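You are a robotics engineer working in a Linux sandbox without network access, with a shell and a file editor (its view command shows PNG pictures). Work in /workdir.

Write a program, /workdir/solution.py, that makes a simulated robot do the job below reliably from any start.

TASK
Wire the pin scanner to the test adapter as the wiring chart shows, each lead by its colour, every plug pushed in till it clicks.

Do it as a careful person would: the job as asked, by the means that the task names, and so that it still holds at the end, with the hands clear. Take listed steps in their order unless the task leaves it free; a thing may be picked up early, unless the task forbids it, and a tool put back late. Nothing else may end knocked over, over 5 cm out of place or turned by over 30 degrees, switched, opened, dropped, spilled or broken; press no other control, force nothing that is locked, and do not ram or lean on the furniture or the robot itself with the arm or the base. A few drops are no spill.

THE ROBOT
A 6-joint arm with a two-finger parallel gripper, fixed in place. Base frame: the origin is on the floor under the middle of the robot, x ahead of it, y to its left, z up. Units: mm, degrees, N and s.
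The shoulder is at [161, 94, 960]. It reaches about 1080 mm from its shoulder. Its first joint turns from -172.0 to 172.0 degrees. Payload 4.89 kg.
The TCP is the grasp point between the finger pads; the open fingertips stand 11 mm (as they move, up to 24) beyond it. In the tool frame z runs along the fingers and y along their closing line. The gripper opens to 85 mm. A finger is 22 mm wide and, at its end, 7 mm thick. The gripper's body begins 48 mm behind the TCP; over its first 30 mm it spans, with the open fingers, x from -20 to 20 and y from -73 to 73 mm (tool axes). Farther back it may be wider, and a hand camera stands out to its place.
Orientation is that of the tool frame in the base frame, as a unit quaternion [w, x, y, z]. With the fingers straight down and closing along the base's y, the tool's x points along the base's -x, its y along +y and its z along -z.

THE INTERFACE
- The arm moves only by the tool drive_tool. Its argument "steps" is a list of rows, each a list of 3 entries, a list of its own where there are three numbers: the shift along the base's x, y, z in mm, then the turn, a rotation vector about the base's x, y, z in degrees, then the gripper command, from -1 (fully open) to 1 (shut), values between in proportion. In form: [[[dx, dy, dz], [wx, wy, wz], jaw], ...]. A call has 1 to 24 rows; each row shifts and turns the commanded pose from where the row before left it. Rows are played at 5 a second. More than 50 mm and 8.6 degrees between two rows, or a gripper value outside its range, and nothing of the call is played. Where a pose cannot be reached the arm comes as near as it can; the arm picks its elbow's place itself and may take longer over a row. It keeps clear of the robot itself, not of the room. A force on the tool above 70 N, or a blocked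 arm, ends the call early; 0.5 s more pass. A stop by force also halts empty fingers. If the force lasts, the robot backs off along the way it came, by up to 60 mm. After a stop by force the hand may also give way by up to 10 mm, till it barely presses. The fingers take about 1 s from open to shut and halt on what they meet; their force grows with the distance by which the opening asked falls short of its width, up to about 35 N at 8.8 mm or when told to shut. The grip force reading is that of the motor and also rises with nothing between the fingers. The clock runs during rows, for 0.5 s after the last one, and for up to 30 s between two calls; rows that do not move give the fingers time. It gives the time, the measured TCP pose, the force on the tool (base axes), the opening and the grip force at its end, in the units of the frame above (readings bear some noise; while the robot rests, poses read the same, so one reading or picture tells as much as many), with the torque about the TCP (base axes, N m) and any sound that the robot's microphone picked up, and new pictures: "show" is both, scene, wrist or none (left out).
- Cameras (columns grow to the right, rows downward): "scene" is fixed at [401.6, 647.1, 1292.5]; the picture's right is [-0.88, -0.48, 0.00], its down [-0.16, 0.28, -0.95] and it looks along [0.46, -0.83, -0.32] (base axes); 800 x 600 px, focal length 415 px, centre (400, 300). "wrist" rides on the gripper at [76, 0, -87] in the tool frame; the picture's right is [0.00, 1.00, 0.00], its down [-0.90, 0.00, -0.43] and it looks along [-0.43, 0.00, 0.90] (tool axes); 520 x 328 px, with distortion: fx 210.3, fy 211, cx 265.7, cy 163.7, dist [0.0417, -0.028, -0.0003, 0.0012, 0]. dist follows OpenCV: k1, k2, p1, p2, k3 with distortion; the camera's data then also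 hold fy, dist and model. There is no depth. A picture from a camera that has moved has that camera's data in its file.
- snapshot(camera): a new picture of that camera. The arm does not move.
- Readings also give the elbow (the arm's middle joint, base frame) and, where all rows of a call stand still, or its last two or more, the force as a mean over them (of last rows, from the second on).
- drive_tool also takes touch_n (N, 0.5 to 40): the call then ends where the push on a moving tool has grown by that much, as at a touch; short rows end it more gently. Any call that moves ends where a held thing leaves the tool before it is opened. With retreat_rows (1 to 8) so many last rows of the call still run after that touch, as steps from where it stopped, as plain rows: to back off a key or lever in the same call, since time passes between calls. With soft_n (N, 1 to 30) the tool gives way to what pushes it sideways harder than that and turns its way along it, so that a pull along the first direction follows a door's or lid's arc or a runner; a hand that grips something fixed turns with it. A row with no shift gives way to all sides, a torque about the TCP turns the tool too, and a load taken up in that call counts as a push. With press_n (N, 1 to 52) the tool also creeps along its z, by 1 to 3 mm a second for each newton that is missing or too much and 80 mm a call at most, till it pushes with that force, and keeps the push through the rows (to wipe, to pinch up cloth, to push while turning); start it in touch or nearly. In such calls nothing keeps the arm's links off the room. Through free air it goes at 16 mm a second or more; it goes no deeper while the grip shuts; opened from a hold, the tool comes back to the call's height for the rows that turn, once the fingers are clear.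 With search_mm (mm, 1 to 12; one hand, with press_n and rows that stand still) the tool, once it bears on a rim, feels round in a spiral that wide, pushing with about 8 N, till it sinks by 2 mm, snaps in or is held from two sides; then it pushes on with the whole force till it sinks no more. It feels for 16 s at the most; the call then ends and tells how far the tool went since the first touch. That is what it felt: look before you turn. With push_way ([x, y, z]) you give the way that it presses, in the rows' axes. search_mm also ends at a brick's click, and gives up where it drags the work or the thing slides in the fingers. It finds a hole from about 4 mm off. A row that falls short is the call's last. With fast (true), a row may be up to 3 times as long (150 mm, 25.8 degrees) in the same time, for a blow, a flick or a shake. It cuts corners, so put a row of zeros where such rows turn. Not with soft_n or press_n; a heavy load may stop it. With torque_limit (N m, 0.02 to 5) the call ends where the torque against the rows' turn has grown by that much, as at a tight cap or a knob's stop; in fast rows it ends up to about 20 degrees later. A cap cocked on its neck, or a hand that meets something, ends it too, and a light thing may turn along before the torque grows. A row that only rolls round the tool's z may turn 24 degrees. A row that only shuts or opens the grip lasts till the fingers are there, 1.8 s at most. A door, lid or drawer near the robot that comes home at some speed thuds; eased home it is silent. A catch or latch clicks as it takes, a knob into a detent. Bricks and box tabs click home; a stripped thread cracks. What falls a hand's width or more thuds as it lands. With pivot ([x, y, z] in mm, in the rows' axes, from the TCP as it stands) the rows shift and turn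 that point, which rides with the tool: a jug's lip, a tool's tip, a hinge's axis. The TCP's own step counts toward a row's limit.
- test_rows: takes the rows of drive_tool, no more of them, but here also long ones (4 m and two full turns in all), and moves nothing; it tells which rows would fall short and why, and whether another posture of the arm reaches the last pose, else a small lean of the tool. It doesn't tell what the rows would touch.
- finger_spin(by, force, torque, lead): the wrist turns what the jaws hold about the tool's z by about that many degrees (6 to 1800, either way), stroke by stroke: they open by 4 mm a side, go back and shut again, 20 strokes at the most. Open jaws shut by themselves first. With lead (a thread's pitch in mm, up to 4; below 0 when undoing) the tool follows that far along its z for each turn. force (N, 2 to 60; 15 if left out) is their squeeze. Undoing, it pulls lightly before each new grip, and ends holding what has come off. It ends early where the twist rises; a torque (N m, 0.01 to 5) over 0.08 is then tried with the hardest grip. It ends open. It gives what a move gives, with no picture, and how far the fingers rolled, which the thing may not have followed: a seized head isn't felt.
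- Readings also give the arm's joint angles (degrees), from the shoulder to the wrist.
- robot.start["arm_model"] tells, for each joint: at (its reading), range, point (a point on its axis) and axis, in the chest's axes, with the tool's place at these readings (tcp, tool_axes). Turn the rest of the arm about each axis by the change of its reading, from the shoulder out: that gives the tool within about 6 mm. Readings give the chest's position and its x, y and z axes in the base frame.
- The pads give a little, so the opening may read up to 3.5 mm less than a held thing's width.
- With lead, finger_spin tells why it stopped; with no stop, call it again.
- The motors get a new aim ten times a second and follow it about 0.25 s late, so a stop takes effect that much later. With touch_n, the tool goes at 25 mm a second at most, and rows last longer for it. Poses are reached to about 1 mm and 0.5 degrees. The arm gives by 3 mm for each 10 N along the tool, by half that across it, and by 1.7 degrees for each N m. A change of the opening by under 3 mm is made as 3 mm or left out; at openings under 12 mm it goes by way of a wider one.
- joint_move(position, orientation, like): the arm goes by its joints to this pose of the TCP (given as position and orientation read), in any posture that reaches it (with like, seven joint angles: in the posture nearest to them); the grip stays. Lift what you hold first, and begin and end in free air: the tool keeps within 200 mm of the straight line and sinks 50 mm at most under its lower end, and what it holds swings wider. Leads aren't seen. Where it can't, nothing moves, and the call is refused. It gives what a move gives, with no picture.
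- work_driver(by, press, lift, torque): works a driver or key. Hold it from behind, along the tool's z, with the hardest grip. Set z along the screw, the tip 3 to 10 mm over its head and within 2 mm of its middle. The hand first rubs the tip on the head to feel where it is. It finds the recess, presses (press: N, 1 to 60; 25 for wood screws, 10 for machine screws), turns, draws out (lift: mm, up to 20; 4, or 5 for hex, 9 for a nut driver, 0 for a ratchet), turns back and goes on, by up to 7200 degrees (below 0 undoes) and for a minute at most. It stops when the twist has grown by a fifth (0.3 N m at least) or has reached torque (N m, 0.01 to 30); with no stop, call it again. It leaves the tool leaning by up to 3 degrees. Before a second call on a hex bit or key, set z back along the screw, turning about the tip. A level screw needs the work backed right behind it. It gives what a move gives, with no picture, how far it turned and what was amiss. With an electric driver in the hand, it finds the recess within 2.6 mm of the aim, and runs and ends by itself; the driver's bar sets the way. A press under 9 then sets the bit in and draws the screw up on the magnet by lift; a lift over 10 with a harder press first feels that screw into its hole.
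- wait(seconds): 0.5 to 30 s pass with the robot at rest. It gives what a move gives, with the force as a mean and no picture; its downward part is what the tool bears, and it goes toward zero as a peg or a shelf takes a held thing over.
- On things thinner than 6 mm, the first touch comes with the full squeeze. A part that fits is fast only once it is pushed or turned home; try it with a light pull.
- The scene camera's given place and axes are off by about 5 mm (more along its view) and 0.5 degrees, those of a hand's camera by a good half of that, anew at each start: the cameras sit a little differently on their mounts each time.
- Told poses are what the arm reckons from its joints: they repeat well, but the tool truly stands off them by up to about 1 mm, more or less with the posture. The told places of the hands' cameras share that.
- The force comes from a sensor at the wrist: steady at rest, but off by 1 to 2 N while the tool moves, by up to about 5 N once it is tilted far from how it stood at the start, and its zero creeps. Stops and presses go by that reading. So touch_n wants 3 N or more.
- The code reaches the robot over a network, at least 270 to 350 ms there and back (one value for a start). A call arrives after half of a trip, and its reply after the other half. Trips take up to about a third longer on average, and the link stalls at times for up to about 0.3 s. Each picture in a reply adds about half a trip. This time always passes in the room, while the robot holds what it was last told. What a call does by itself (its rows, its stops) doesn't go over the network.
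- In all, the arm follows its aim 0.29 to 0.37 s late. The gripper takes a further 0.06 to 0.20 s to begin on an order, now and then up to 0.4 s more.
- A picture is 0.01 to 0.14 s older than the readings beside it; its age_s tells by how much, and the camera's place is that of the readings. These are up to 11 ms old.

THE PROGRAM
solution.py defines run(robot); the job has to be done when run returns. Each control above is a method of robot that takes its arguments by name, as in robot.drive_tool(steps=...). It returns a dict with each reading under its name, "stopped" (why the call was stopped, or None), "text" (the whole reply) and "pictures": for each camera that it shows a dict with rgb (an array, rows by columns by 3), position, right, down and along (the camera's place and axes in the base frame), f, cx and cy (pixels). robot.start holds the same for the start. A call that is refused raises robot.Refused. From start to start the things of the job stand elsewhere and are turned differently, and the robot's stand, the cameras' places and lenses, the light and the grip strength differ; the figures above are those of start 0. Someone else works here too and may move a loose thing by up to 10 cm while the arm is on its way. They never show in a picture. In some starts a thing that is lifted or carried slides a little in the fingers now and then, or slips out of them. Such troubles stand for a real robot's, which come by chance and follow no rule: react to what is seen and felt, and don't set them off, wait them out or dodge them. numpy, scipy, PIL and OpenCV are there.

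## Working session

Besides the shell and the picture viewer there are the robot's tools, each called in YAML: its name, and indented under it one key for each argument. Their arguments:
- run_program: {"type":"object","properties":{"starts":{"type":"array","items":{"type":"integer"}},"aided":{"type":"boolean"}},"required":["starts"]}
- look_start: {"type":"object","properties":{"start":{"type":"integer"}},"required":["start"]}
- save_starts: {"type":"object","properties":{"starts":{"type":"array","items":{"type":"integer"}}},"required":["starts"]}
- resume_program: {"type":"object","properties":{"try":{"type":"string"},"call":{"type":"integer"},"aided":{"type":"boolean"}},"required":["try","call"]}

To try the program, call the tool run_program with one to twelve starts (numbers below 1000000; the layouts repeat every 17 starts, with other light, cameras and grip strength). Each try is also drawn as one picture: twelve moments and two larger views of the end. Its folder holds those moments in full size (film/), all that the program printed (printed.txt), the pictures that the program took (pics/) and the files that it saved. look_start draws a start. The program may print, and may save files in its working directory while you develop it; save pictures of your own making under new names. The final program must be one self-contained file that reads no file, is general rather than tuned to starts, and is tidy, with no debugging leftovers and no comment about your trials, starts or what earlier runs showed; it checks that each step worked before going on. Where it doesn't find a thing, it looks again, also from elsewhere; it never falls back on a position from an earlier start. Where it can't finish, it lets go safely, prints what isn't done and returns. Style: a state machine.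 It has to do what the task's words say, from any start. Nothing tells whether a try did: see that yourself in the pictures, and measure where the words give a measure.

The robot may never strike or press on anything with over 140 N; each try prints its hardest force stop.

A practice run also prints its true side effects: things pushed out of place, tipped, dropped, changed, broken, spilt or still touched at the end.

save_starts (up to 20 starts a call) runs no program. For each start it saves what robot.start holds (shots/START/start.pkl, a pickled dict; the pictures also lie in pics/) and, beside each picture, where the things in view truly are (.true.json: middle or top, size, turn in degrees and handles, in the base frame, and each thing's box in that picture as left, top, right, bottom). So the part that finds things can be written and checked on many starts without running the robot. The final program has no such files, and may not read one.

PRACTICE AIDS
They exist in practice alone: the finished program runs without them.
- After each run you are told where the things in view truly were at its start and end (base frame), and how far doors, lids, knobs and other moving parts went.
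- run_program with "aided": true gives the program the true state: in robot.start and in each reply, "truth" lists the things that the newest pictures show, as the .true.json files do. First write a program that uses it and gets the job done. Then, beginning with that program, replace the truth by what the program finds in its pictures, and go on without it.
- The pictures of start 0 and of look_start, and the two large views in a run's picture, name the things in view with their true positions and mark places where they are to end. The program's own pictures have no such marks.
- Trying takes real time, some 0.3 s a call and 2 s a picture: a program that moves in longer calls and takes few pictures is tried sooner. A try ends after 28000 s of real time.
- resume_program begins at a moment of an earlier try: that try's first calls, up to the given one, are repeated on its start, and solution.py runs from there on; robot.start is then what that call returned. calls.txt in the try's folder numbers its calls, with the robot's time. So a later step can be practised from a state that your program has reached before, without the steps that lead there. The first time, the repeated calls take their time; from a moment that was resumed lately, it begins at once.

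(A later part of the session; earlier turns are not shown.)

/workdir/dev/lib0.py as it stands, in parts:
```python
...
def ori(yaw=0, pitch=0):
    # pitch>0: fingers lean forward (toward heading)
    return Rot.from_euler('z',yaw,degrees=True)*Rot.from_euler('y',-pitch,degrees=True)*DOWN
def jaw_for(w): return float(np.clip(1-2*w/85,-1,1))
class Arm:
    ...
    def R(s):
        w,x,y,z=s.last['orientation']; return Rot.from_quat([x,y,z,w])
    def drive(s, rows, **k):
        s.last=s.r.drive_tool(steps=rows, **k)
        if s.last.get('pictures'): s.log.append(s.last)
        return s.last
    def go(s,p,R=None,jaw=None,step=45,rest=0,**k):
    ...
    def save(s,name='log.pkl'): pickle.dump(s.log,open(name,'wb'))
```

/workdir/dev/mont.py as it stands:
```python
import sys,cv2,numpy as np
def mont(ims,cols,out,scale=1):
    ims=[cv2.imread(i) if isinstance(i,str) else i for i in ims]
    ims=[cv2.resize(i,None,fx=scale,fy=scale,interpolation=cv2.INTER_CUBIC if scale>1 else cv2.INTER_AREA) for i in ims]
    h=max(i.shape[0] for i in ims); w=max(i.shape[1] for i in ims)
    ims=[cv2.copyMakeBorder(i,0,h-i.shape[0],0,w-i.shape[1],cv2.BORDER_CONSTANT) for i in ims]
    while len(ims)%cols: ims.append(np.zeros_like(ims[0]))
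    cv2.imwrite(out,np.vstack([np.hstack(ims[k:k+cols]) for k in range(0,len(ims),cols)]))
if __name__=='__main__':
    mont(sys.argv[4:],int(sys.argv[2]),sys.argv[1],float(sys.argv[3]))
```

View /workdir/v/a.png

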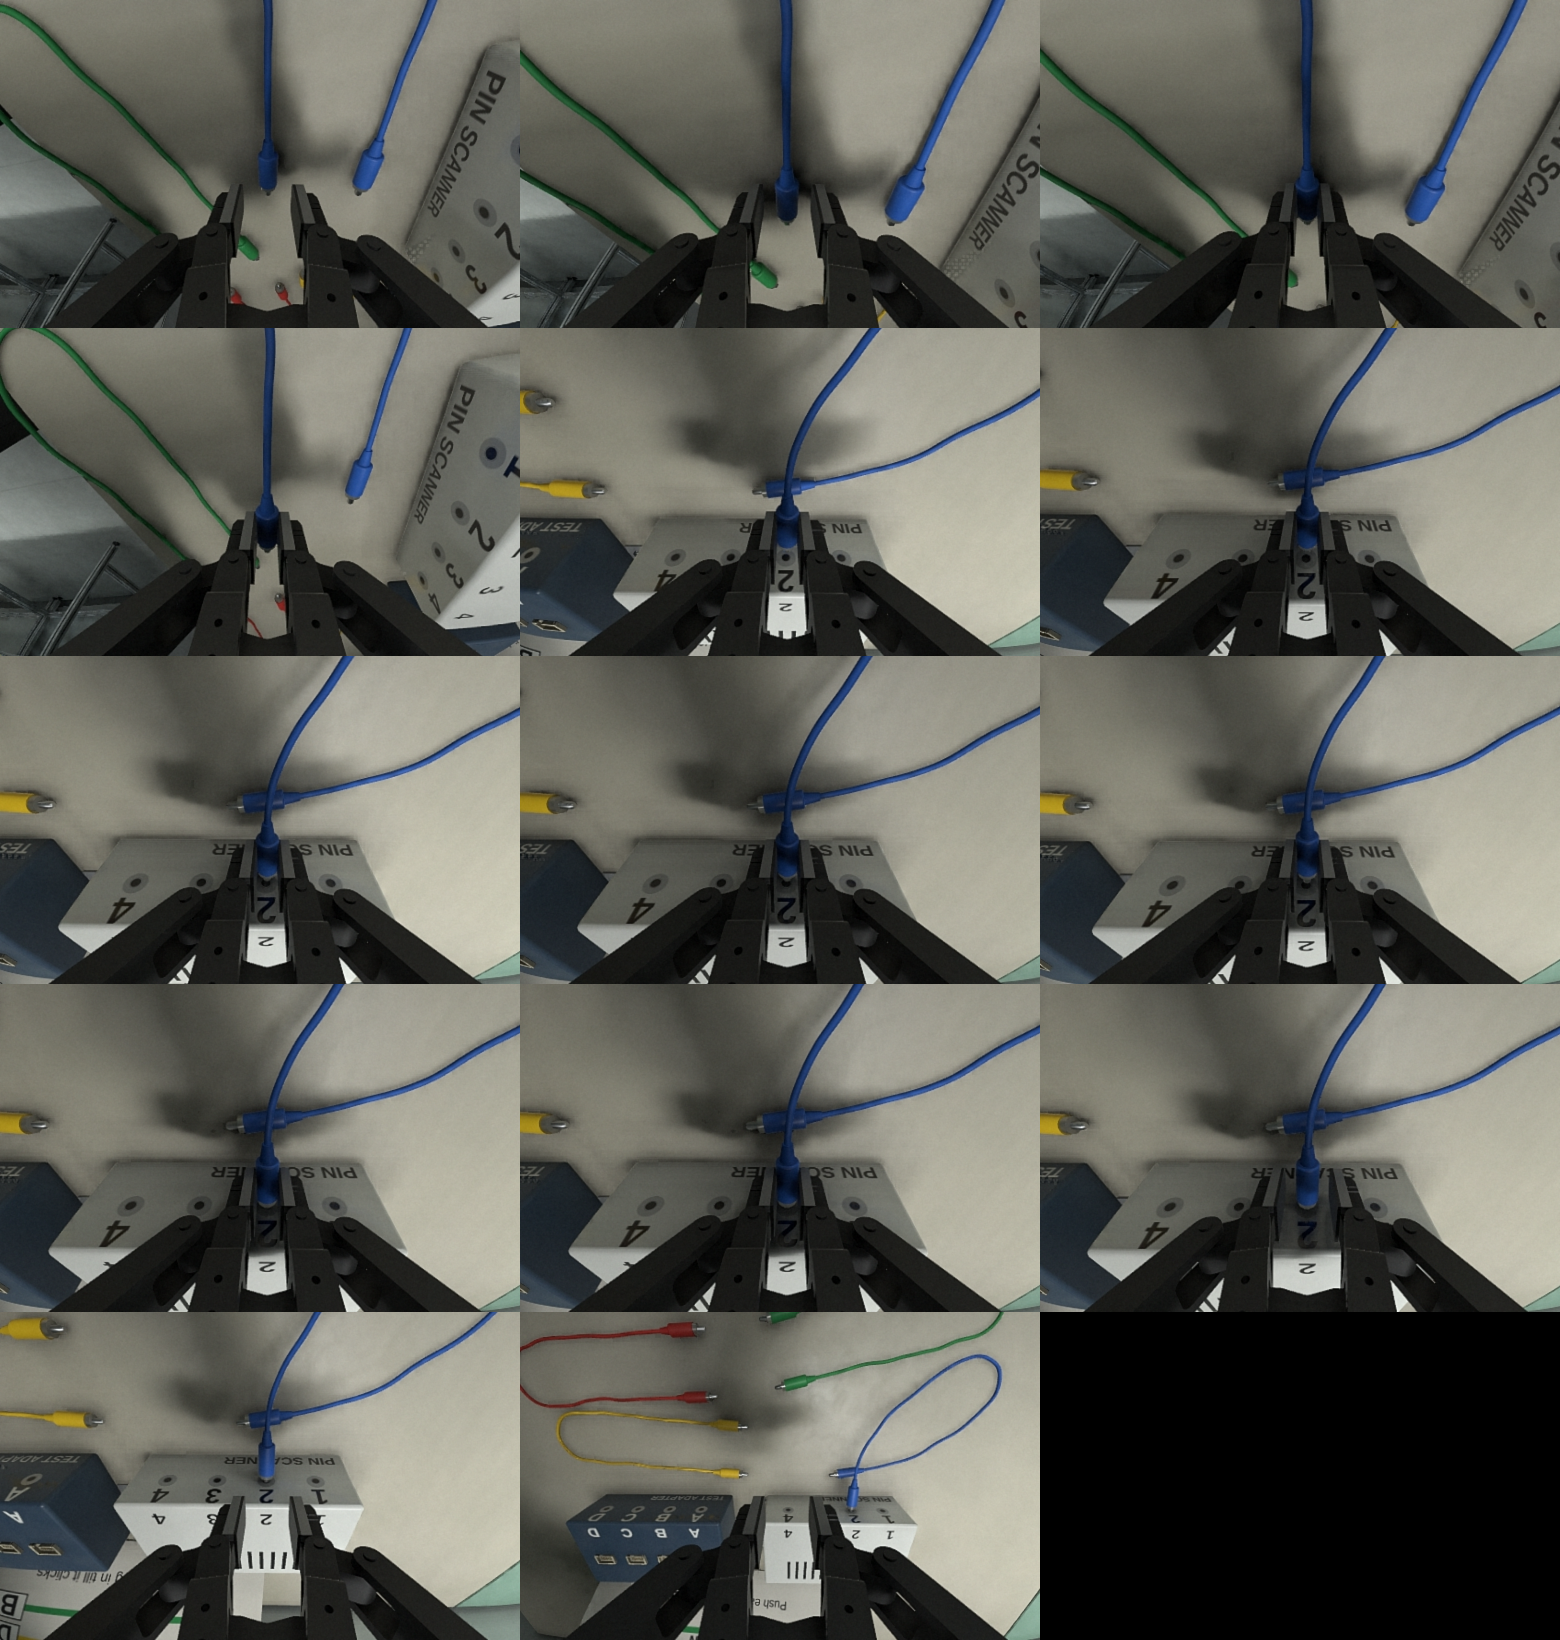

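```bash
cd /workdir && sed -n 10,16p runs/003_start0/calls.txt; cat >> dev/lib0.py <<'EOF'
def rep(tag,r):
    skip=('text','truth','pictures','chest position','chest axes','elbow',"joints allow a turn about the tool's z of",'orientation','joint angles','stopped','t','position','ft_force','mean force','ft_torque','grip_width','finger_force')
    print(tag,r['t'],r['position'],'F',r.get('mean force',r['ft_force']),'T',r['ft_torque'],'w',r['grip_width'],{k:v for k,v in r.items() if k not in skip and v is not None})
def plugs(r,c): print('   ',[(t['centre'],t['tilt']) for t in r['truth'] if t['name']==c+' plug'])
def tcp(pt,R,depth=19.5): return np.array(pt,float)-R.apply([0,0,depth])
Z=[0,0,0]
EOF
cat dev/lib0.py > solution.py; cat >> solution.py <<'EOF'
def run(robot):
    a=Arm(robot); a.jaw=1
    rep('pre',a.go([864,-68.2,805.7],rest=2,show='wrist')); plugs(a.last,'blue')
    for i in range(22):
        rep('in',a.drive([[[1,0,0],Z,1]]+[[Z,Z,1]]*2))
        if abs(a.last['mean force'][0])>28: break
    rep('w',a.drive([[Z,Z,a.jaw]]*3,show='wrist'));plugs(a.last,'blue')
    for i in range(22):
        rep('out',a.drive([[[-1,0,0],Z,1]]+[[Z,Z,1]]*2))
    rep('w',a.drive([[Z,Z,a.jaw]]*3,show='wrist'));plugs(a.last,'blue')
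    a.save()
EOF
```

```text
10 25.5 s drive_tool
11 27.8 s drive_tool
12 30.2 s drive_tool
13 34.6 s drive_tool
14 37.0 s drive_tool
15 38.7 s drive_tool
16 40.3 s drive_tool
```

resume_program:
  try: "003_start0"
  call: 14
  aided: true

```text
start 0: the program ran to its end; ended at 113 s after 47 calls; force stops 0; side effects: rig blue lead a is still touched; picture: runs/004_start0/film.png
truly, at the start (base frame, mm): red lead middle [723.0, -420.0, 743.0]; red plug middle [680.0, -280.0, 747.0], turned 162.0 degrees; red plug middle [752.0, -276.0, 747.0], turned 42.0 degrees; blue lead middle [839.0, 87.0, 743.0]; blue plug middle [777.0, -45.0, 747.0], turned -5.0 degrees; blue plug middle [848.0, -59.0, 747.0], turned 157.0 degrees; yellow lead middle [813.0, -384.0, 743.0]; yellow plug middle [788.0, -239.0, 747.0], turned 10.0 degrees; yellow plug middle [860.0, -245.0, 747.0], turned 8.0 degrees; green lead middle [668.0, -20.0, 743.0]; green plug middle [665.0, -167.0, 747.0], turned 29.0 degrees; green plug middle [734.0, -151.0, 747.0], turned -172.0 degrees
truly, at the end (base frame, mm): red lead middle [723.0, -420.0, 743.0]; red plug middle [680.0, -280.0, 747.0], turned 162.0 degrees; red plug middle [752.0, -276.0, 747.0], turned 42.0 degrees; blue lead middle [775.0, 20.0, 751.0]; blue plug middle [869.0, -68.0, 786.0], turned 72.0 degrees; blue plug middle [858.0, -70.0, 747.0], turned 12.0 degrees; yellow lead middle [813.0, -384.0, 743.0]; yellow plug middle [788.0, -239.0, 747.0], turned 10.0 degrees; yellow plug middle [860.0, -245.0, 747.0], turned 8.0 degrees; green lead middle [668.0, -20.0, 743.0]; green plug middle [665.0, -167.0, 747.0], turned 29.0 degrees; green plug middle [734.0, -151.0, 747.0], turned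 -172.0 degrees; wiring chart middle [1157.0, -289.0, 873.0], turned -98.0 degrees
, 0.35, -0.05] w 14.1 {}
in 71.1 [877.9, -68.5, 805.6] F [-22.59, 0.08, 2.56] T [-0.04, 0.33, -0.05] w 14.1 {}
in 72.7 [879.2, -68.5, 804.6] F [-22.2, 1.09, 1.41] T [-0.07, 0.41, -0.06] w 14.1 {}
in 74.3 [879.2, -68.5, 804.7] F [-22.69, 0.74, 1.48] T [-0.08, 0.42, -0.06] w 14.1 {}
w 76.0 [879.2, -68.5, 804.7] F [-22.68, 0.78, 1.47] T [-0.06, 0.43, -0.07] w 14.1 {}
    [([883.0, -68.0, 785.0], 90), ([858.0, -70.0, 747.0], 90)]
out 77.8 [879.2, -68.5, 804.7] F [-22.62, 0.76, 1.43] T [-0.07, 0.43, -0.06] w 14.1 {}
out 79.4 [879.2, -68.5, 804.6] F [-19.49, 1.61, 1.16] T [-0.07, 0.38, -0.06] w 14.1 {}
out 81.0 [879.1, -68.5, 804.5] F [-14.46, 0.68, 0.63] T [-0.09, 0.3, -0.07] w 14.1 {}
out 82.6 [879.0, -68.6, 804.5] F [-11.57, 1.54, 0.22] T [-0.07, 0.25, -0.05] w 14.1 {}
out 84.2 [879.0, -68.5, 804.4] F [-7.79, 0.73, -0.66] T [-0.07, 0.19, -0.05] w 14.1 {}
out 85.7 [879.0, -68.5, 804.4] F [-7.59, 0.92, -0.76] T [-0.07, 0.18, -0.05] w 14.1 {}
out 87.3 [878.9, -68.5, 804.4] F [-3.33, 0.04, -1.69] T [-0.12, 0.1, -0.08] w 14.1 {}
out 88.9 [878.8, -68.5, 804.3] F [-0.52, 0.63, -2.68] T [-0.11, 0.09, -0.06] w 14.1 {}
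out 90.5 [878.7, -68.5, 804.3] F [4.12, -0.35, -3.89] T [-0.1, -0.01, -0.08] w 14.1 {}
out 92.1 [878.3, -68.4, 804.3] F [6.98, 0.47, -4.33] T [-0.11, -0.05, -0.05] w 14.1 {}
out 93.8 [877.4, -68.3, 804.4] F [7.65, -0.58, -4.25] T [-0.05, -0.04, -0.04] w 14.1 {}
out 95.3 [877.3, -68.3, 804.5] F [7.5, -0.56, -4.16] T [-0.08, -0.06, -0.05] w 14.1 {}
out 96.9 [875.9, -68.6, 804.3] F [7.86, -0.59, -4.66] T [-0.06, -0.03, -0.06] w 14.1 {}
out 98.5 [874.7, -68.4, 804.5] F [7.86, -0.85, -4.34] T [-0.03, -0.03, -0.04] w 14.1 {}
out 100.0 [870.6, -68.6, 804.8] F [-0.6, -1.13, -2.8] T [0.02, 0.14, -0.05] w 14.1 {'heard': 'pop'}
out 101.6 [870.6, -68.6, 804.9] F [-0.77, -0.74, -3.2] T [0.02, 0.14, -0.02] w 14.1 {}
out 103.2 [869.1, -68.4, 805.0] F [-0.57, -1.19, -3.22] T [0.01, 0.14, -0.04] w 14.1 {}
out 104.8 [868.7, -68.7, 805.5] F [0.24, 0.18, -0.37] T [-0.04, 0.03, -0.02] w 14.1 {}
out 106.5 [867.4, -68.1, 805.4] F [0.28, 0.26, -0.31] T [-0.06, 0.04, -0.02] w 14.1 {}
out 108.1 [866.5, -68.7, 805.3] F [0.02, 0.29, -0.27] T [-0.02, -0.01, 0.0] w 14.1 {}
out 109.7 [865.0, -68.2, 805.3] F [0.36, 0.28, -0.46] T [-0.03, 0.04, -0.02] w 14.1 {}
out 111.3 [864.2, -68.8, 805.3] F [0.5, 0.09, -0.38] T [0.03, 0.09, 0.0] w 14.1 {}
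w 112.9 [864.2, -68.8, 805.2] F [0.5, 0.03, -0.37] T [0.01, 0.04, -0.01] w 14.1 {}
    [([869.0, -68.0, 786.0], 89), ([858.0, -70.0, 747.0], 90)]
```

```bash
cd /workdir; D=$(ls -d runs/* | tail -1); head -28 $D/printed.txt
```

```text
pre 38.7 [863.9, -68.6, 805.6] F [-0.13, 0.25, -0.46] T [0.0, -0.06, -0.03] w 14.1 {}
    [([871.0, -68.0, 784.0], 90), ([858.0, -70.0, 747.0], 90)]
in 40.5 [864.9, -67.9, 805.6] F [-0.26, 0.25, -0.35] T [-0.02, -0.05, -0.03] w 14.1 {}
in 42.1 [866.3, -68.3, 805.7] F [-0.45, 0.19, -0.25] T [0.01, -0.08, -0.02] w 14.1 {}
in 43.8 [866.8, -68.4, 805.9] F [-1.66, -0.99, 0.35] T [-0.13, -0.07, -0.1] w 14.1 {}
in 45.4 [867.8, -68.5, 806.0] F [-2.14, -0.13, 0.14] T [-0.01, 0.01, -0.01] w 14.1 {}
in 47.0 [868.1, -68.5, 806.0] F [-2.87, -0.49, -0.02] T [-0.06, 0.0, -0.05] w 14.1 {}
in 48.6 [869.2, -68.7, 806.0] F [-5.01, 0.02, 0.14] T [-0.01, 0.05, -0.01] w 14.1 {}
in 50.2 [869.7, -68.7, 806.0] F [-6.41, 0.16, 0.48] T [0.02, 0.08, 0.0] w 14.1 {}
in 51.8 [870.0, -68.5, 806.1] F [-7.48, 0.16, 0.64] T [-0.01, 0.12, 0.0] w 14.1 {}
in 53.4 [871.0, -68.5, 806.0] F [-7.73, -1.1, 0.61] T [0.0, 0.12, -0.02] w 14.1 {}
in 55.0 [871.4, -68.5, 806.0] F [-9.55, -1.29, 0.62] T [0.04, 0.12, -0.02] w 14.1 {}
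in 56.6 [872.0, -68.6, 806.1] F [-11.23, 0.07, 0.93] T [0.01, 0.21, -0.02] w 14.1 {}
in 58.3 [872.5, -68.6, 806.1] F [-14.33, 0.08, 1.27] T [0.01, 0.26, -0.01] w 14.1 {}
in 59.9 [872.9, -68.4, 806.2] F [-15.23, 0.2, 1.2] T [0.01, 0.26, -0.01] w 14.1 {}
in 61.4 [876.3, -68.6, 806.1] F [-8.56, -0.06, -0.61] T [-0.03, 0.05, -0.01] w 14.1 {'heard': 'snap'}
in 63.0 [876.7, -68.6, 806.1] F [-10.86, -0.2, 0.1] T [-0.05, 0.1, -0.05] w 14.1 {}
in 64.6 [876.8, -68.7, 806.2] F [-13.26, 1.37, 0.81] T [-0.02, 0.11, -0.01] w 14.1 {}
in 66.2 [876.8, -68.6, 806.2] F [-15.79, 0.6, 1.36] T [-0.02, 0.19, -0.04] w 14.1 {}
in 67.8 [876.6, -68.6, 805.9] F [-18.25, -0.41, 1.93] T [-0.04, 0.21, -0.06] w 14.1 {}
in 69.5 [876.8, -68.6, 805.8] F [-22.05, 0.36, 2.61] T [-0.03, 0.35, -0.05] w 14.1 {}
in 71.1 [877.9, -68.5, 805.6] F [-22.59, 0.08, 2.56] T [-0.04, 0.33, -0.05] w 14.1 {}
in 72.7 [879.2, -68.5, 804.6] F [-22.2, 1.09, 1.41] T [-0.07, 0.41, -0.06] w 14.1 {}
in 74.3 [879.2, -68.5, 804.7] F [-22.69, 0.74, 1.48] T [-0.08, 0.42, -0.06] w 14.1 {}
w 76.0 [879.2, -68.5, 804.7] F [-22.68, 0.78, 1.47] T [-0.06, 0.43, -0.07] w 14.1 {}
    [([883.0, -68.0, 785.0], 90), ([858.0, -70.0, 747.0], 90)]
out 77.8 [879.2, -68.5, 804.7] F [-22.62, 0.76, 1.43] T [-0.07, 0.43, -0.06] w 14.1 {}
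out 79.4 [879.2, -68.5, 804.6] F [-19.49, 1.61, 1.16] T [-0.07, 0.38, -0.06] w 14.1 {}
```

```bash
cd /workdir && cat dev/lib0.py > solution.py; cat >> solution.py <<'EOF'
def run(robot):
    a=Arm(robot)
    r=a.go([560,0,1080],ori(0,30),jaw=1,rest=2,show='wrist')
    print('grip',r['finger_force'],r['grip_width'])
    m=np.mean([t['centre'] for t in r['truth']+robot.start['truth'] if 'plug' in t['name']],0)
    a.go([m[0]+60,m[1],950],ori(0,30),jaw_for(28),rest=2,show='wrist')
    a.go([m[0]+40,m[1],960],ori(0,0),rest=2,show='wrist')
    a.save()
EOF
```

```text
(no output)
```

run_program:
  starts: [1,2,3,4,5,6,7,8,9,12,14,16]
  aided: true

```text
start 1: the program ran to its end; ended at 8 s after 3 calls; force stops 0; side effects: none; picture: runs/005_start1/film.png
truly, at the start (base frame, mm): red lead middle [774.0, -212.0, 743.0]; red plug middle [749.0, -68.0, 747.0], turned 144.0 degrees; red plug middle [821.0, -73.0, 747.0], turned 42.0 degrees; blue lead middle [792.0, 290.0, 743.0]; blue plug middle [765.0, 146.0, 747.0], turned 8.0 degrees; blue plug middle [836.0, 150.0, 747.0], turned 171.0 degrees; yellow lead middle [817.0, -252.0, 744.0]; yellow plug middle [783.0, -109.0, 747.0], turned 180.0 degrees; yellow plug middle [855.0, -111.0, 747.0], turned 178.0 degrees; green lead middle [730.0, 217.0, 743.0]; green plug middle [698.0, 110.0, 747.0], turned -25.0 degrees; green plug middle [756.0, 67.0, 747.0], turned 139.0 degrees
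truly, at the end (base frame, mm): red lead middle [774.0, -212.0, 743.0]; red plug middle [749.0, -68.0, 747.0], turned 144.0 degrees; red plug middle [821.0, -73.0, 747.0], turned 42.0 degrees; blue lead middle [792.0, 290.0, 743.0]; blue plug middle [765.0, 146.0, 747.0], turned 8.0 degrees; blue plug middle [836.0, 150.0, 747.0], turned 171.0 degrees; yellow lead middle [817.0, -252.0, 744.0]; yellow plug middle [783.0, -109.0, 747.0], turned 180.0 degrees; yellow plug middle [855.0, -111.0, 747.0], turned 178.0 degrees; green lead middle [730.0, 217.0, 743.0]; green plug middle [698.0, 110.0, 747.0], turned -25.0 degrees; green plug middle [756.0, 67.0, 747.0], turned 139.0 degrees; wiring chart middle [1161.0, 83.0, 873.0], turned -90.0 degrees
grip 21.8 0.0

start 2: the program ran to its end; ended at 8 s after 3 calls; force stops 0; side effects: none; picture: runs/005_start2/film.png
truly, at the start (base frame, mm): red lead middle [578.0, -435.0, 743.0]; red plug middle [588.0, -289.0, 747.0], turned -9.0 degrees; red plug middle [653.0, -310.0, 747.0], turned 157.0 degrees; blue lead middle [739.0, 56.0, 743.0]; blue plug middle [698.0, -77.0, 747.0], turned -9.0 degrees; blue plug middle [768.0, -92.0, 747.0], turned 163.0 degrees; yellow lead middle [657.0, -354.0, 743.0]; yellow plug middle [658.0, -209.0, 747.0], turned 45.0 degrees; yellow plug middle [730.0, -224.0, 747.0], turned 13.0 degrees; green lead middle [552.0, 38.0, 742.0]; green plug middle [551.0, -109.0, 747.0], turned -167.0 degrees; green plug middle [621.0, -91.0, 747.0], turned -168.0 degrees
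truly, at the end (base frame, mm): red lead middle [578.0, -435.0, 743.0]; red plug middle [588.0, -289.0, 747.0], turned -9.0 degrees; red plug middle [653.0, -310.0, 747.0], turned 157.0 degrees; blue lead middle [739.0, 56.0, 743.0]; blue plug middle [698.0, -77.0, 747.0], turned -9.0 degrees; blue plug middle [768.0, -92.0, 747.0], turned 163.0 degrees; yellow lead middle [657.0, -354.0, 743.0]; yellow plug middle [658.0, -209.0, 747.0], turned 45.0 degrees; yellow plug middle [730.0, -224.0, 747.0], turned 13.0 degrees; green lead middle [552.0, 38.0, 742.0]; green plug middle [551.0, -109.0, 747.0], turned -167.0 degrees; green plug middle [621.0, -91.0, 747.0], turned -168.0 degrees; wiring chart middle [1067.0, -199.0, 873.0], turned -85.0 degrees
grip 20.4 0.0

start 3: the program ran to its end; ended at 8 s after 3 calls; force stops 0; side effects: none; picture: runs/005_start3/film.png
truly, at the start (base frame, mm): red lead middle [628.0, -386.0, 743.0]; red plug middle [592.0, -244.0, 747.0], turned 159.0 degrees; red plug middle [664.0, -244.0, 747.0], turned 41.0 degrees; blue lead middle [806.0, -16.0, 743.0]; blue plug middle [743.0, -134.0, 747.0], turned -25.0 degrees; blue plug middle [806.0, -168.0, 747.0], turned 147.0 degrees; yellow lead middle [744.0, -382.0, 743.0]; yellow plug middle [719.0, -238.0, 747.0], turned 9.0 degrees; yellow plug middle [791.0, -244.0, 747.0], turned 8.0 degrees; green lead middle [761.0, 83.0, 743.0]; green plug middle [710.0, -55.0, 747.0], turned 18.0 degrees; green plug middle [782.0, -62.0, 747.0], turned 167.0 degrees
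truly, at the end (base frame, mm): red lead middle [628.0, -386.0, 743.0]; red plug middle [592.0, -244.0, 747.0], turned 159.0 degrees; red plug middle [664.0, -244.0, 747.0], turned 41.0 degrees; blue lead middle [806.0, -16.0, 743.0]; blue plug middle [743.0, -134.0, 747.0], turned -25.0 degrees; blue plug middle [806.0, -168.0, 747.0], turned 147.0 degrees; yellow lead middle [744.0, -382.0, 743.0]; yellow plug middle [719.0, -238.0, 747.0], turned 9.0 degrees; yellow plug middle [791.0, -244.0, 747.0], turned 8.0 degrees; green lead middle [761.0, 83.0, 743.0]; green plug middle [710.0, -55.0, 747.0], turned 18.0 degrees; green plug middle [782.0, -62.0, 747.0], turned 167.0 degrees; wiring chart middle [1110.0, -73.0, 873.0], turned -99.0 degrees
grip 23.5 0.0

start 4: the program ran to its end; ended at 8 s after 3 calls; force stops 0; side effects: none; picture: runs/005_start4/film.png
truly, at the start (base frame, mm): red lead middle [683.0, -222.0, 743.0]; red plug middle [613.0, -93.0, 747.0], turned 173.0 degrees; red plug middle [682.0, -75.0, 747.0], turned 55.0 degrees; blue lead middle [813.0, 203.0, 743.0]; blue plug middle [737.0, 89.0, 747.0], turned -27.0 degrees; blue plug middle [798.0, 52.0, 747.0], turned 143.0 degrees; yellow lead middle [796.0, -199.0, 743.0]; yellow plug middle [742.0, -63.0, 747.0], turned 21.0 degrees; yellow plug middle [813.0, -53.0, 747.0], turned 20.0 degrees; green lead middle [618.0, 151.0, 743.0]; green plug middle [617.0, 5.0, 747.0], turned 31.0 degrees; green plug middle [687.0, 22.0, 747.0], turned -171.0 degrees
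truly, at the end (base frame, mm): red lead middle [683.0, -222.0, 743.0]; red plug middle [613.0, -93.0, 747.0], turned 173.0 degrees; red plug middle [682.0, -75.0, 747.0], turned 55.0 degrees; blue lead middle [813.0, 203.0, 743.0]; blue plug middle [737.0, 89.0, 747.0], turned -27.0 degrees; blue plug middle [798.0, 52.0, 747.0], turned 143.0 degrees; yellow lead middle [796.0, -199.0, 743.0]; yellow plug middle [742.0, -63.0, 747.0], turned 21.0 degrees; yellow plug middle [813.0, -53.0, 747.0], turned 20.0 degrees; green lead middle [618.0, 151.0, 743.0]; green plug middle [617.0, 5.0, 747.0], turned 31.0 degrees; green plug middle [687.0, 22.0, 747.0], turned -171.0 degrees; wiring chart middle [1109.0, -16.0, 873.0], turned -98.0 degrees
grip 31.2 0.0

start 5: the program ran to its end; ended at 8 s after 3 calls; force stops 0; side effects: none; picture: runs/005_start5/film.png
truly, at the start (base frame, mm): red lead middle [558.0, -245.0, 744.0]; red plug middle [550.0, -101.0, 747.0], turned -152.0 degrees; red plug middle [618.0, -111.0, 747.0], turned -38.0 degrees; blue lead middle [722.0, 163.0, 743.0]; blue plug middle [690.0, 23.0, 747.0], turned 1.0 degrees; blue plug middle [761.0, 20.0, 747.0], turned 177.0 degrees; yellow lead middle [570.0, -184.0, 743.0]; yellow plug middle [600.0, -42.0, 747.0], turned 149.0 degrees; yellow plug middle [667.0, -72.0, 747.0], turned 151.0 degrees; green lead middle [680.0, 301.0, 744.0]; green plug middle [578.0, 187.0, 747.0], turned -15.0 degrees; green plug middle [652.0, 163.0, 747.0], turned 169.0 degrees
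truly, at the end (base frame, mm): red lead middle [558.0, -245.0, 744.0]; red plug middle [550.0, -101.0, 747.0], turned -152.0 degrees; red plug middle [618.0, -111.0, 747.0], turned -38.0 degrees; blue lead middle [722.0, 163.0, 743.0]; blue plug middle [690.0, 23.0, 747.0], turned 1.0 degrees; blue plug middle [761.0, 20.0, 747.0], turned 177.0 degrees; yellow lead middle [570.0, -184.0, 743.0]; yellow plug middle [600.0, -42.0, 747.0], turned 149.0 degrees; yellow plug middle [667.0, -72.0, 747.0], turned 151.0 degrees; green lead middle [680.0, 301.0, 744.0]; green plug middle [578.0, 187.0, 747.0], turned -15.0 degrees; green plug middle [652.0, 163.0, 747.0], turned 169.0 degrees; wiring chart middle [1064.0, 79.0, 873.0], turned -80.0 degrees
grip 25.4 0.0

start 6: the program ran to its end; ended at 8 s after 3 calls; force stops 0; side effects: none; picture: runs/005_start6/film.png
truly, at the start (base frame, mm): red lead middle [719.0, -443.0, 743.0]; red plug middle [657.0, -311.0, 747.0], turned 169.0 degrees; red plug middle [728.0, -297.0, 747.0], turned 52.0 degrees; blue lead middle [833.0, 70.0, 743.0]; blue plug middle [773.0, -63.0, 747.0], turned -4.0 degrees; blue plug middle [844.0, -76.0, 747.0], turned 158.0 degrees; yellow lead middle [847.0, -446.0, 743.0]; yellow plug middle [798.0, -308.0, 747.0], turned 19.0 degrees; yellow plug middle [870.0, -301.0, 747.0], turned 17.0 degrees; green lead middle [698.0, -4.0, 743.0]; green plug middle [669.0, -148.0, 747.0], turned 24.0 degrees; green plug middle [741.0, -144.0, 747.0], turned 178.0 degrees
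truly, at the end (base frame, mm): red lead middle [719.0, -443.0, 743.0]; red plug middle [657.0, -311.0, 747.0], turned 169.0 degrees; red plug middle [728.0, -297.0, 747.0], turned 52.0 degrees; blue lead middle [833.0, 70.0, 743.0]; blue plug middle [773.0, -63.0, 747.0], turned -4.0 degrees; blue plug middle [844.0, -76.0, 747.0], turned 158.0 degrees; yellow lead middle [847.0, -446.0, 743.0]; yellow plug middle [798.0, -308.0, 747.0], turned 19.0 degrees; yellow plug middle [870.0, -301.0, 747.0], turned 17.0 degrees; green lead middle [698.0, -4.0, 743.0]; green plug middle [669.0, -148.0, 747.0], turned 24.0 degrees; green plug middle [741.0, -144.0, 747.0], turned 178.0 degrees; wiring chart middle [1201.0, -112.0, 873.0], turned -85.0 degrees
grip 23.5 0.0

start 7: the program ran to its end; ended at 8 s after 3 calls; force stops 0; side effects: none; picture: runs/005_start7/film.png
truly, at the start (base frame, mm): red lead middle [721.0, -378.0, 744.0]; red plug middle [702.0, -233.0, 747.0], turned 168.0 degrees; red plug middle [773.0, -241.0, 747.0], turned 159.0 degrees; blue lead middle [764.0, 241.0, 743.0]; blue plug middle [722.0, 101.0, 747.0], turned 6.0 degrees; blue plug middle [793.0, 97.0, 747.0], turned 163.0 degrees; yellow lead middle [699.0, -250.0, 743.0]; yellow plug middle [702.0, -103.0, 747.0], turned 5.0 degrees; yellow plug middle [772.0, -122.0, 747.0], turned 0.0 degrees; green lead middle [665.0, 140.0, 743.0]; green plug middle [641.0, -1.0, 747.0], turned 8.0 degrees; green plug middle [712.0, -2.0, 747.0], turned 176.0 degrees
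truly, at the end (base frame, mm): red lead middle [721.0, -378.0, 744.0]; red plug middle [702.0, -233.0, 747.0], turned 168.0 degrees; red plug middle [773.0, -241.0, 747.0], turned 159.0 degrees; blue lead middle [764.0, 241.0, 743.0]; blue plug middle [722.0, 101.0, 747.0], turned 6.0 degrees; blue plug middle [793.0, 97.0, 747.0], turned 163.0 degrees; yellow lead middle [699.0, -250.0, 743.0]; yellow plug middle [702.0, -103.0, 747.0], turned 5.0 degrees; yellow plug middle [772.0, -122.0, 747.0], turned 0.0 degrees; green lead middle [665.0, 140.0, 743.0]; green plug middle [641.0, -1.0, 747.0], turned 8.0 degrees; green plug middle [712.0, -2.0, 747.0], turned 176.0 degrees; wiring chart middle [1146.0, -86.0, 873.0], turned -93.0 degrees
grip 26.4 0.0

start 8: the program ran to its end; ended at 8 s after 3 calls; force stops 0; side effects: none; picture: runs/005_start8/film.png
truly, at the start (base frame, mm): red lead middle [766.0, -371.0, 743.0]; red plug middle [749.0, -226.0, 747.0], turned 125.0 degrees; red plug middle [820.0, -235.0, 747.0], turned 7.0 degrees; blue lead middle [813.0, 106.0, 743.0]; blue plug middle [794.0, -46.0, 747.0], turned 26.0 degrees; blue plug middle [860.0, -19.0, 747.0], turned -163.0 degrees; yellow lead middle [814.0, -256.0, 743.0]; yellow plug middle [703.0, -159.0, 747.0], turned 37.0 degrees; yellow plug middle [767.0, -126.0, 747.0], turned 31.0 degrees; green lead middle [750.0, 206.0, 743.0]; green plug middle [688.0, 73.0, 747.0], turned 13.0 degrees; green plug middle [759.0, 60.0, 747.0], turned 163.0 degrees
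truly, at the end (base frame, mm): red lead middle [766.0, -371.0, 743.0]; red plug middle [749.0, -226.0, 747.0], turned 125.0 degrees; red plug middle [820.0, -235.0, 747.0], turned 7.0 degrees; blue lead middle [813.0, 106.0, 743.0]; blue plug middle [794.0, -46.0, 747.0], turned 26.0 degrees; blue plug middle [860.0, -19.0, 747.0], turned -163.0 degrees; yellow lead middle [814.0, -256.0, 743.0]; yellow plug middle [703.0, -159.0, 747.0], turned 37.0 degrees; yellow plug middle [767.0, -126.0, 747.0], turned 31.0 degrees; green lead middle [750.0, 206.0, 743.0]; green plug middle [688.0, 73.0, 747.0], turned 13.0 degrees; green plug middle [759.0, 60.0, 747.0], turned 163.0 degrees; wiring chart middle [1158.0, -147.0, 873.0], turned -97.0 degrees
grip 17.4 0.0

start 9: the program ran to its end; ended at 8 s after 3 calls; force stops 0; side effects: none; picture: runs/005_start9/film.png
truly, at the start (base frame, mm): red lead middle [677.0, -389.0, 743.0]; red plug middle [668.0, -246.0, 747.0], turned 0.0 degrees; red plug middle [740.0, -253.0, 747.0], turned 166.0 degrees; blue lead middle [866.0, 87.0, 743.0]; blue plug middle [798.0, -25.0, 747.0], turned -31.0 degrees; blue plug middle [856.0, -66.0, 747.0], turned 139.0 degrees; yellow lead middle [739.0, -259.0, 743.0]; yellow plug middle [704.0, -116.0, 747.0], turned 32.0 degrees; yellow plug middle [776.0, -117.0, 747.0], turned 19.0 degrees; green lead middle [638.0, 154.0, 739.0]; green plug middle [677.0, 12.0, 747.0], turned -149.0 degrees; green plug middle [739.0, 50.0, 747.0], turned -149.0 degrees
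truly, at the end (base frame, mm): red lead middle [677.0, -389.0, 743.0]; red plug middle [668.0, -246.0, 747.0], turned 0.0 degrees; red plug middle [740.0, -253.0, 747.0], turned 166.0 degrees; blue lead middle [866.0, 87.0, 743.0]; blue plug middle [798.0, -25.0, 747.0], turned -31.0 degrees; blue plug middle [856.0, -66.0, 747.0], turned 139.0 degrees; yellow lead middle [739.0, -259.0, 743.0]; yellow plug middle [704.0, -116.0, 747.0], turned 32.0 degrees; yellow plug middle [776.0, -117.0, 747.0], turned 19.0 degrees; green lead middle [638.0, 154.0, 739.0]; green plug middle [677.0, 12.0, 747.0], turned -149.0 degrees; green plug middle [739.0, 50.0, 747.0], turned -149.0 degrees; wiring chart middle [1161.0, -138.0, 873.0], turned -93.0 degrees
grip 22.6 0.0

start 12: the program ran to its end; ended at 8 s after 3 calls; force stops 0; side effects: none; picture: runs/005_start12/film.png
truly, at the start (base frame, mm): red lead middle [718.0, -218.0, 743.0]; red plug middle [681.0, -76.0, 747.0], turned 159.0 degrees; red plug middle [753.0, -76.0, 747.0], turned 41.0 degrees; blue lead middle [792.0, 203.0, 743.0]; blue plug middle [778.0, 56.0, 747.0], turned 14.0 degrees; blue plug middle [849.0, 68.0, 747.0], turned 176.0 degrees; yellow lead middle [867.0, -269.0, 743.0]; yellow plug middle [792.0, -152.0, 747.0], turned 34.0 degrees; yellow plug middle [856.0, -119.0, 747.0], turned 33.0 degrees; green lead middle [732.0, 288.0, 744.0]; green plug middle [753.0, 140.0, 747.0], turned -166.0 degrees; green plug middle [820.0, 173.0, 747.0], turned -161.0 degrees
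truly, at the end (base frame, mm): red lead middle [718.0, -218.0, 743.0]; red plug middle [681.0, -76.0, 747.0], turned 159.0 degrees; red plug middle [753.0, -76.0, 747.0], turned 41.0 degrees; blue lead middle [792.0, 203.0, 743.0]; blue plug middle [778.0, 56.0, 747.0], turned 14.0 degrees; blue plug middle [849.0, 68.0, 747.0], turned 176.0 degrees; yellow lead middle [867.0, -269.0, 743.0]; yellow plug middle [792.0, -152.0, 747.0], turned 34.0 degrees; yellow plug middle [856.0, -119.0, 747.0], turned 33.0 degrees; green lead middle [732.0, 288.0, 744.0]; green plug middle [753.0, 140.0, 747.0], turned -166.0 degrees; green plug middle [820.0, 173.0, 747.0], turned -161.0 degrees; wiring chart middle [1158.0, 4.0, 873.0], turned -91.0 degrees
grip 22.6 0.0

start 14: the program ran to its end; ended at 8 s after 3 calls; force stops 0; side effects: none; picture: runs/005_start14/film.png
truly, at the start (base frame, mm): red lead middle [572.0, -407.0, 729.0]; red plug middle [605.0, -266.0, 747.0], turned -29.0 degrees; red plug middle [668.0, -303.0, 747.0], turned -31.0 degrees; blue lead middle [750.0, 28.0, 743.0]; blue plug middle [736.0, -118.0, 747.0], turned -33.0 degrees; blue plug middle [806.0, -107.0, 747.0], turned 49.0 degrees; yellow lead middle [711.0, -340.0, 743.0]; yellow plug middle [737.0, -195.0, 747.0], turned -4.0 degrees; yellow plug middle [802.0, -225.0, 747.0], turned -7.0 degrees; green lead middle [708.0, -25.0, 743.0]; green plug middle [614.0, -135.0, 747.0], turned -27.0 degrees; green plug middle [676.0, -169.0, 747.0], turned -25.0 degrees
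truly, at the end (base frame, mm): red lead middle [572.0, -407.0, 729.0]; red plug middle [605.0, -266.0, 747.0], turned -29.0 degrees; red plug middle [668.0, -303.0, 747.0], turned -31.0 degrees; blue lead middle [750.0, 28.0, 743.0]; blue plug middle [736.0, -118.0, 747.0], turned -33.0 degrees; blue plug middle [806.0, -107.0, 747.0], turned 49.0 degrees; yellow lead middle [711.0, -340.0, 743.0]; yellow plug middle [737.0, -195.0, 747.0], turned -4.0 degrees; yellow plug middle [802.0, -225.0, 747.0], turned -7.0 degrees; green lead middle [708.0, -25.0, 743.0]; green plug middle [614.0, -135.0, 747.0], turned -27.0 degrees; green plug middle [676.0, -169.0, 747.0], turned -25.0 degrees; wiring chart middle [1105.0, -204.0, 873.0], turned -84.0 degrees
grip 20.2 0.0

start 16: the program ran to its end; ended at 8 s after 3 calls; force stops 0; side effects: none; picture: runs/005_start16/film.png
truly, at the start (base frame, mm): red lead middle [693.0, -351.0, 744.0]; red plug middle [674.0, -205.0, 747.0], turned 1.0 degrees; red plug middle [746.0, -215.0, 747.0], turned -159.0 degrees; blue lead middle [769.0, 176.0, 743.0]; blue plug middle [781.0, 30.0, 747.0], turned 30.0 degrees; blue plug middle [849.0, 53.0, 747.0], turned -173.0 degrees; yellow lead middle [704.0, -256.0, 743.0]; yellow plug middle [758.0, -119.0, 747.0], turned -16.0 degrees; yellow plug middle [816.0, -162.0, 747.0], turned -16.0 degrees; green lead middle [781.0, 108.0, 745.0]; green plug middle [719.0, -9.0, 747.0], turned -19.0 degrees; green plug middle [782.0, -43.0, 747.0], turned 150.0 degrees
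truly, at the end (base frame, mm): red lead middle [693.0, -351.0, 744.0]; red plug middle [674.0, -205.0, 747.0], turned 1.0 degrees; red plug middle [746.0, -215.0, 747.0], turned -159.0 degrees; blue lead middle [769.0, 176.0, 743.0]; blue plug middle [781.0, 30.0, 747.0], turned 30.0 degrees; blue plug middle [849.0, 53.0, 747.0], turned -173.0 degrees; yellow lead middle [704.0, -256.0, 743.0]; yellow plug middle [758.0, -119.0, 747.0], turned -16.0 degrees; yellow plug middle [816.0, -162.0, 747.0], turned -16.0 degrees; green lead middle [781.0, 108.0, 745.0]; green plug middle [719.0, -9.0, 747.0], turned -19.0 degrees; green plug middle [782.0, -43.0, 747.0], turned 150.0 degrees; wiring chart middle [1133.0, 59.0, 873.0], turned -90.0 degrees
grip 28.3 0.0
```

```bash
cd /workdir; python3 - <<'EOF'
import glob,pickle,sys; sys.path.insert(0,'dev')
from mont import mont
D=sorted(glob.glob('runs/*'))[-12:]
L=[pickle.load(open(d+'/log.pkl','rb')) for d in D]
mont([l[0]['pictures']['wrist']['rgb'][:230,:,::-1] for l in L],3,'v/a.png')
mont([l[1]['pictures']['wrist']['rgb'][:230,:,::-1] for l in L],3,'v/b.png')
EOF
```

```text
(no output)
```

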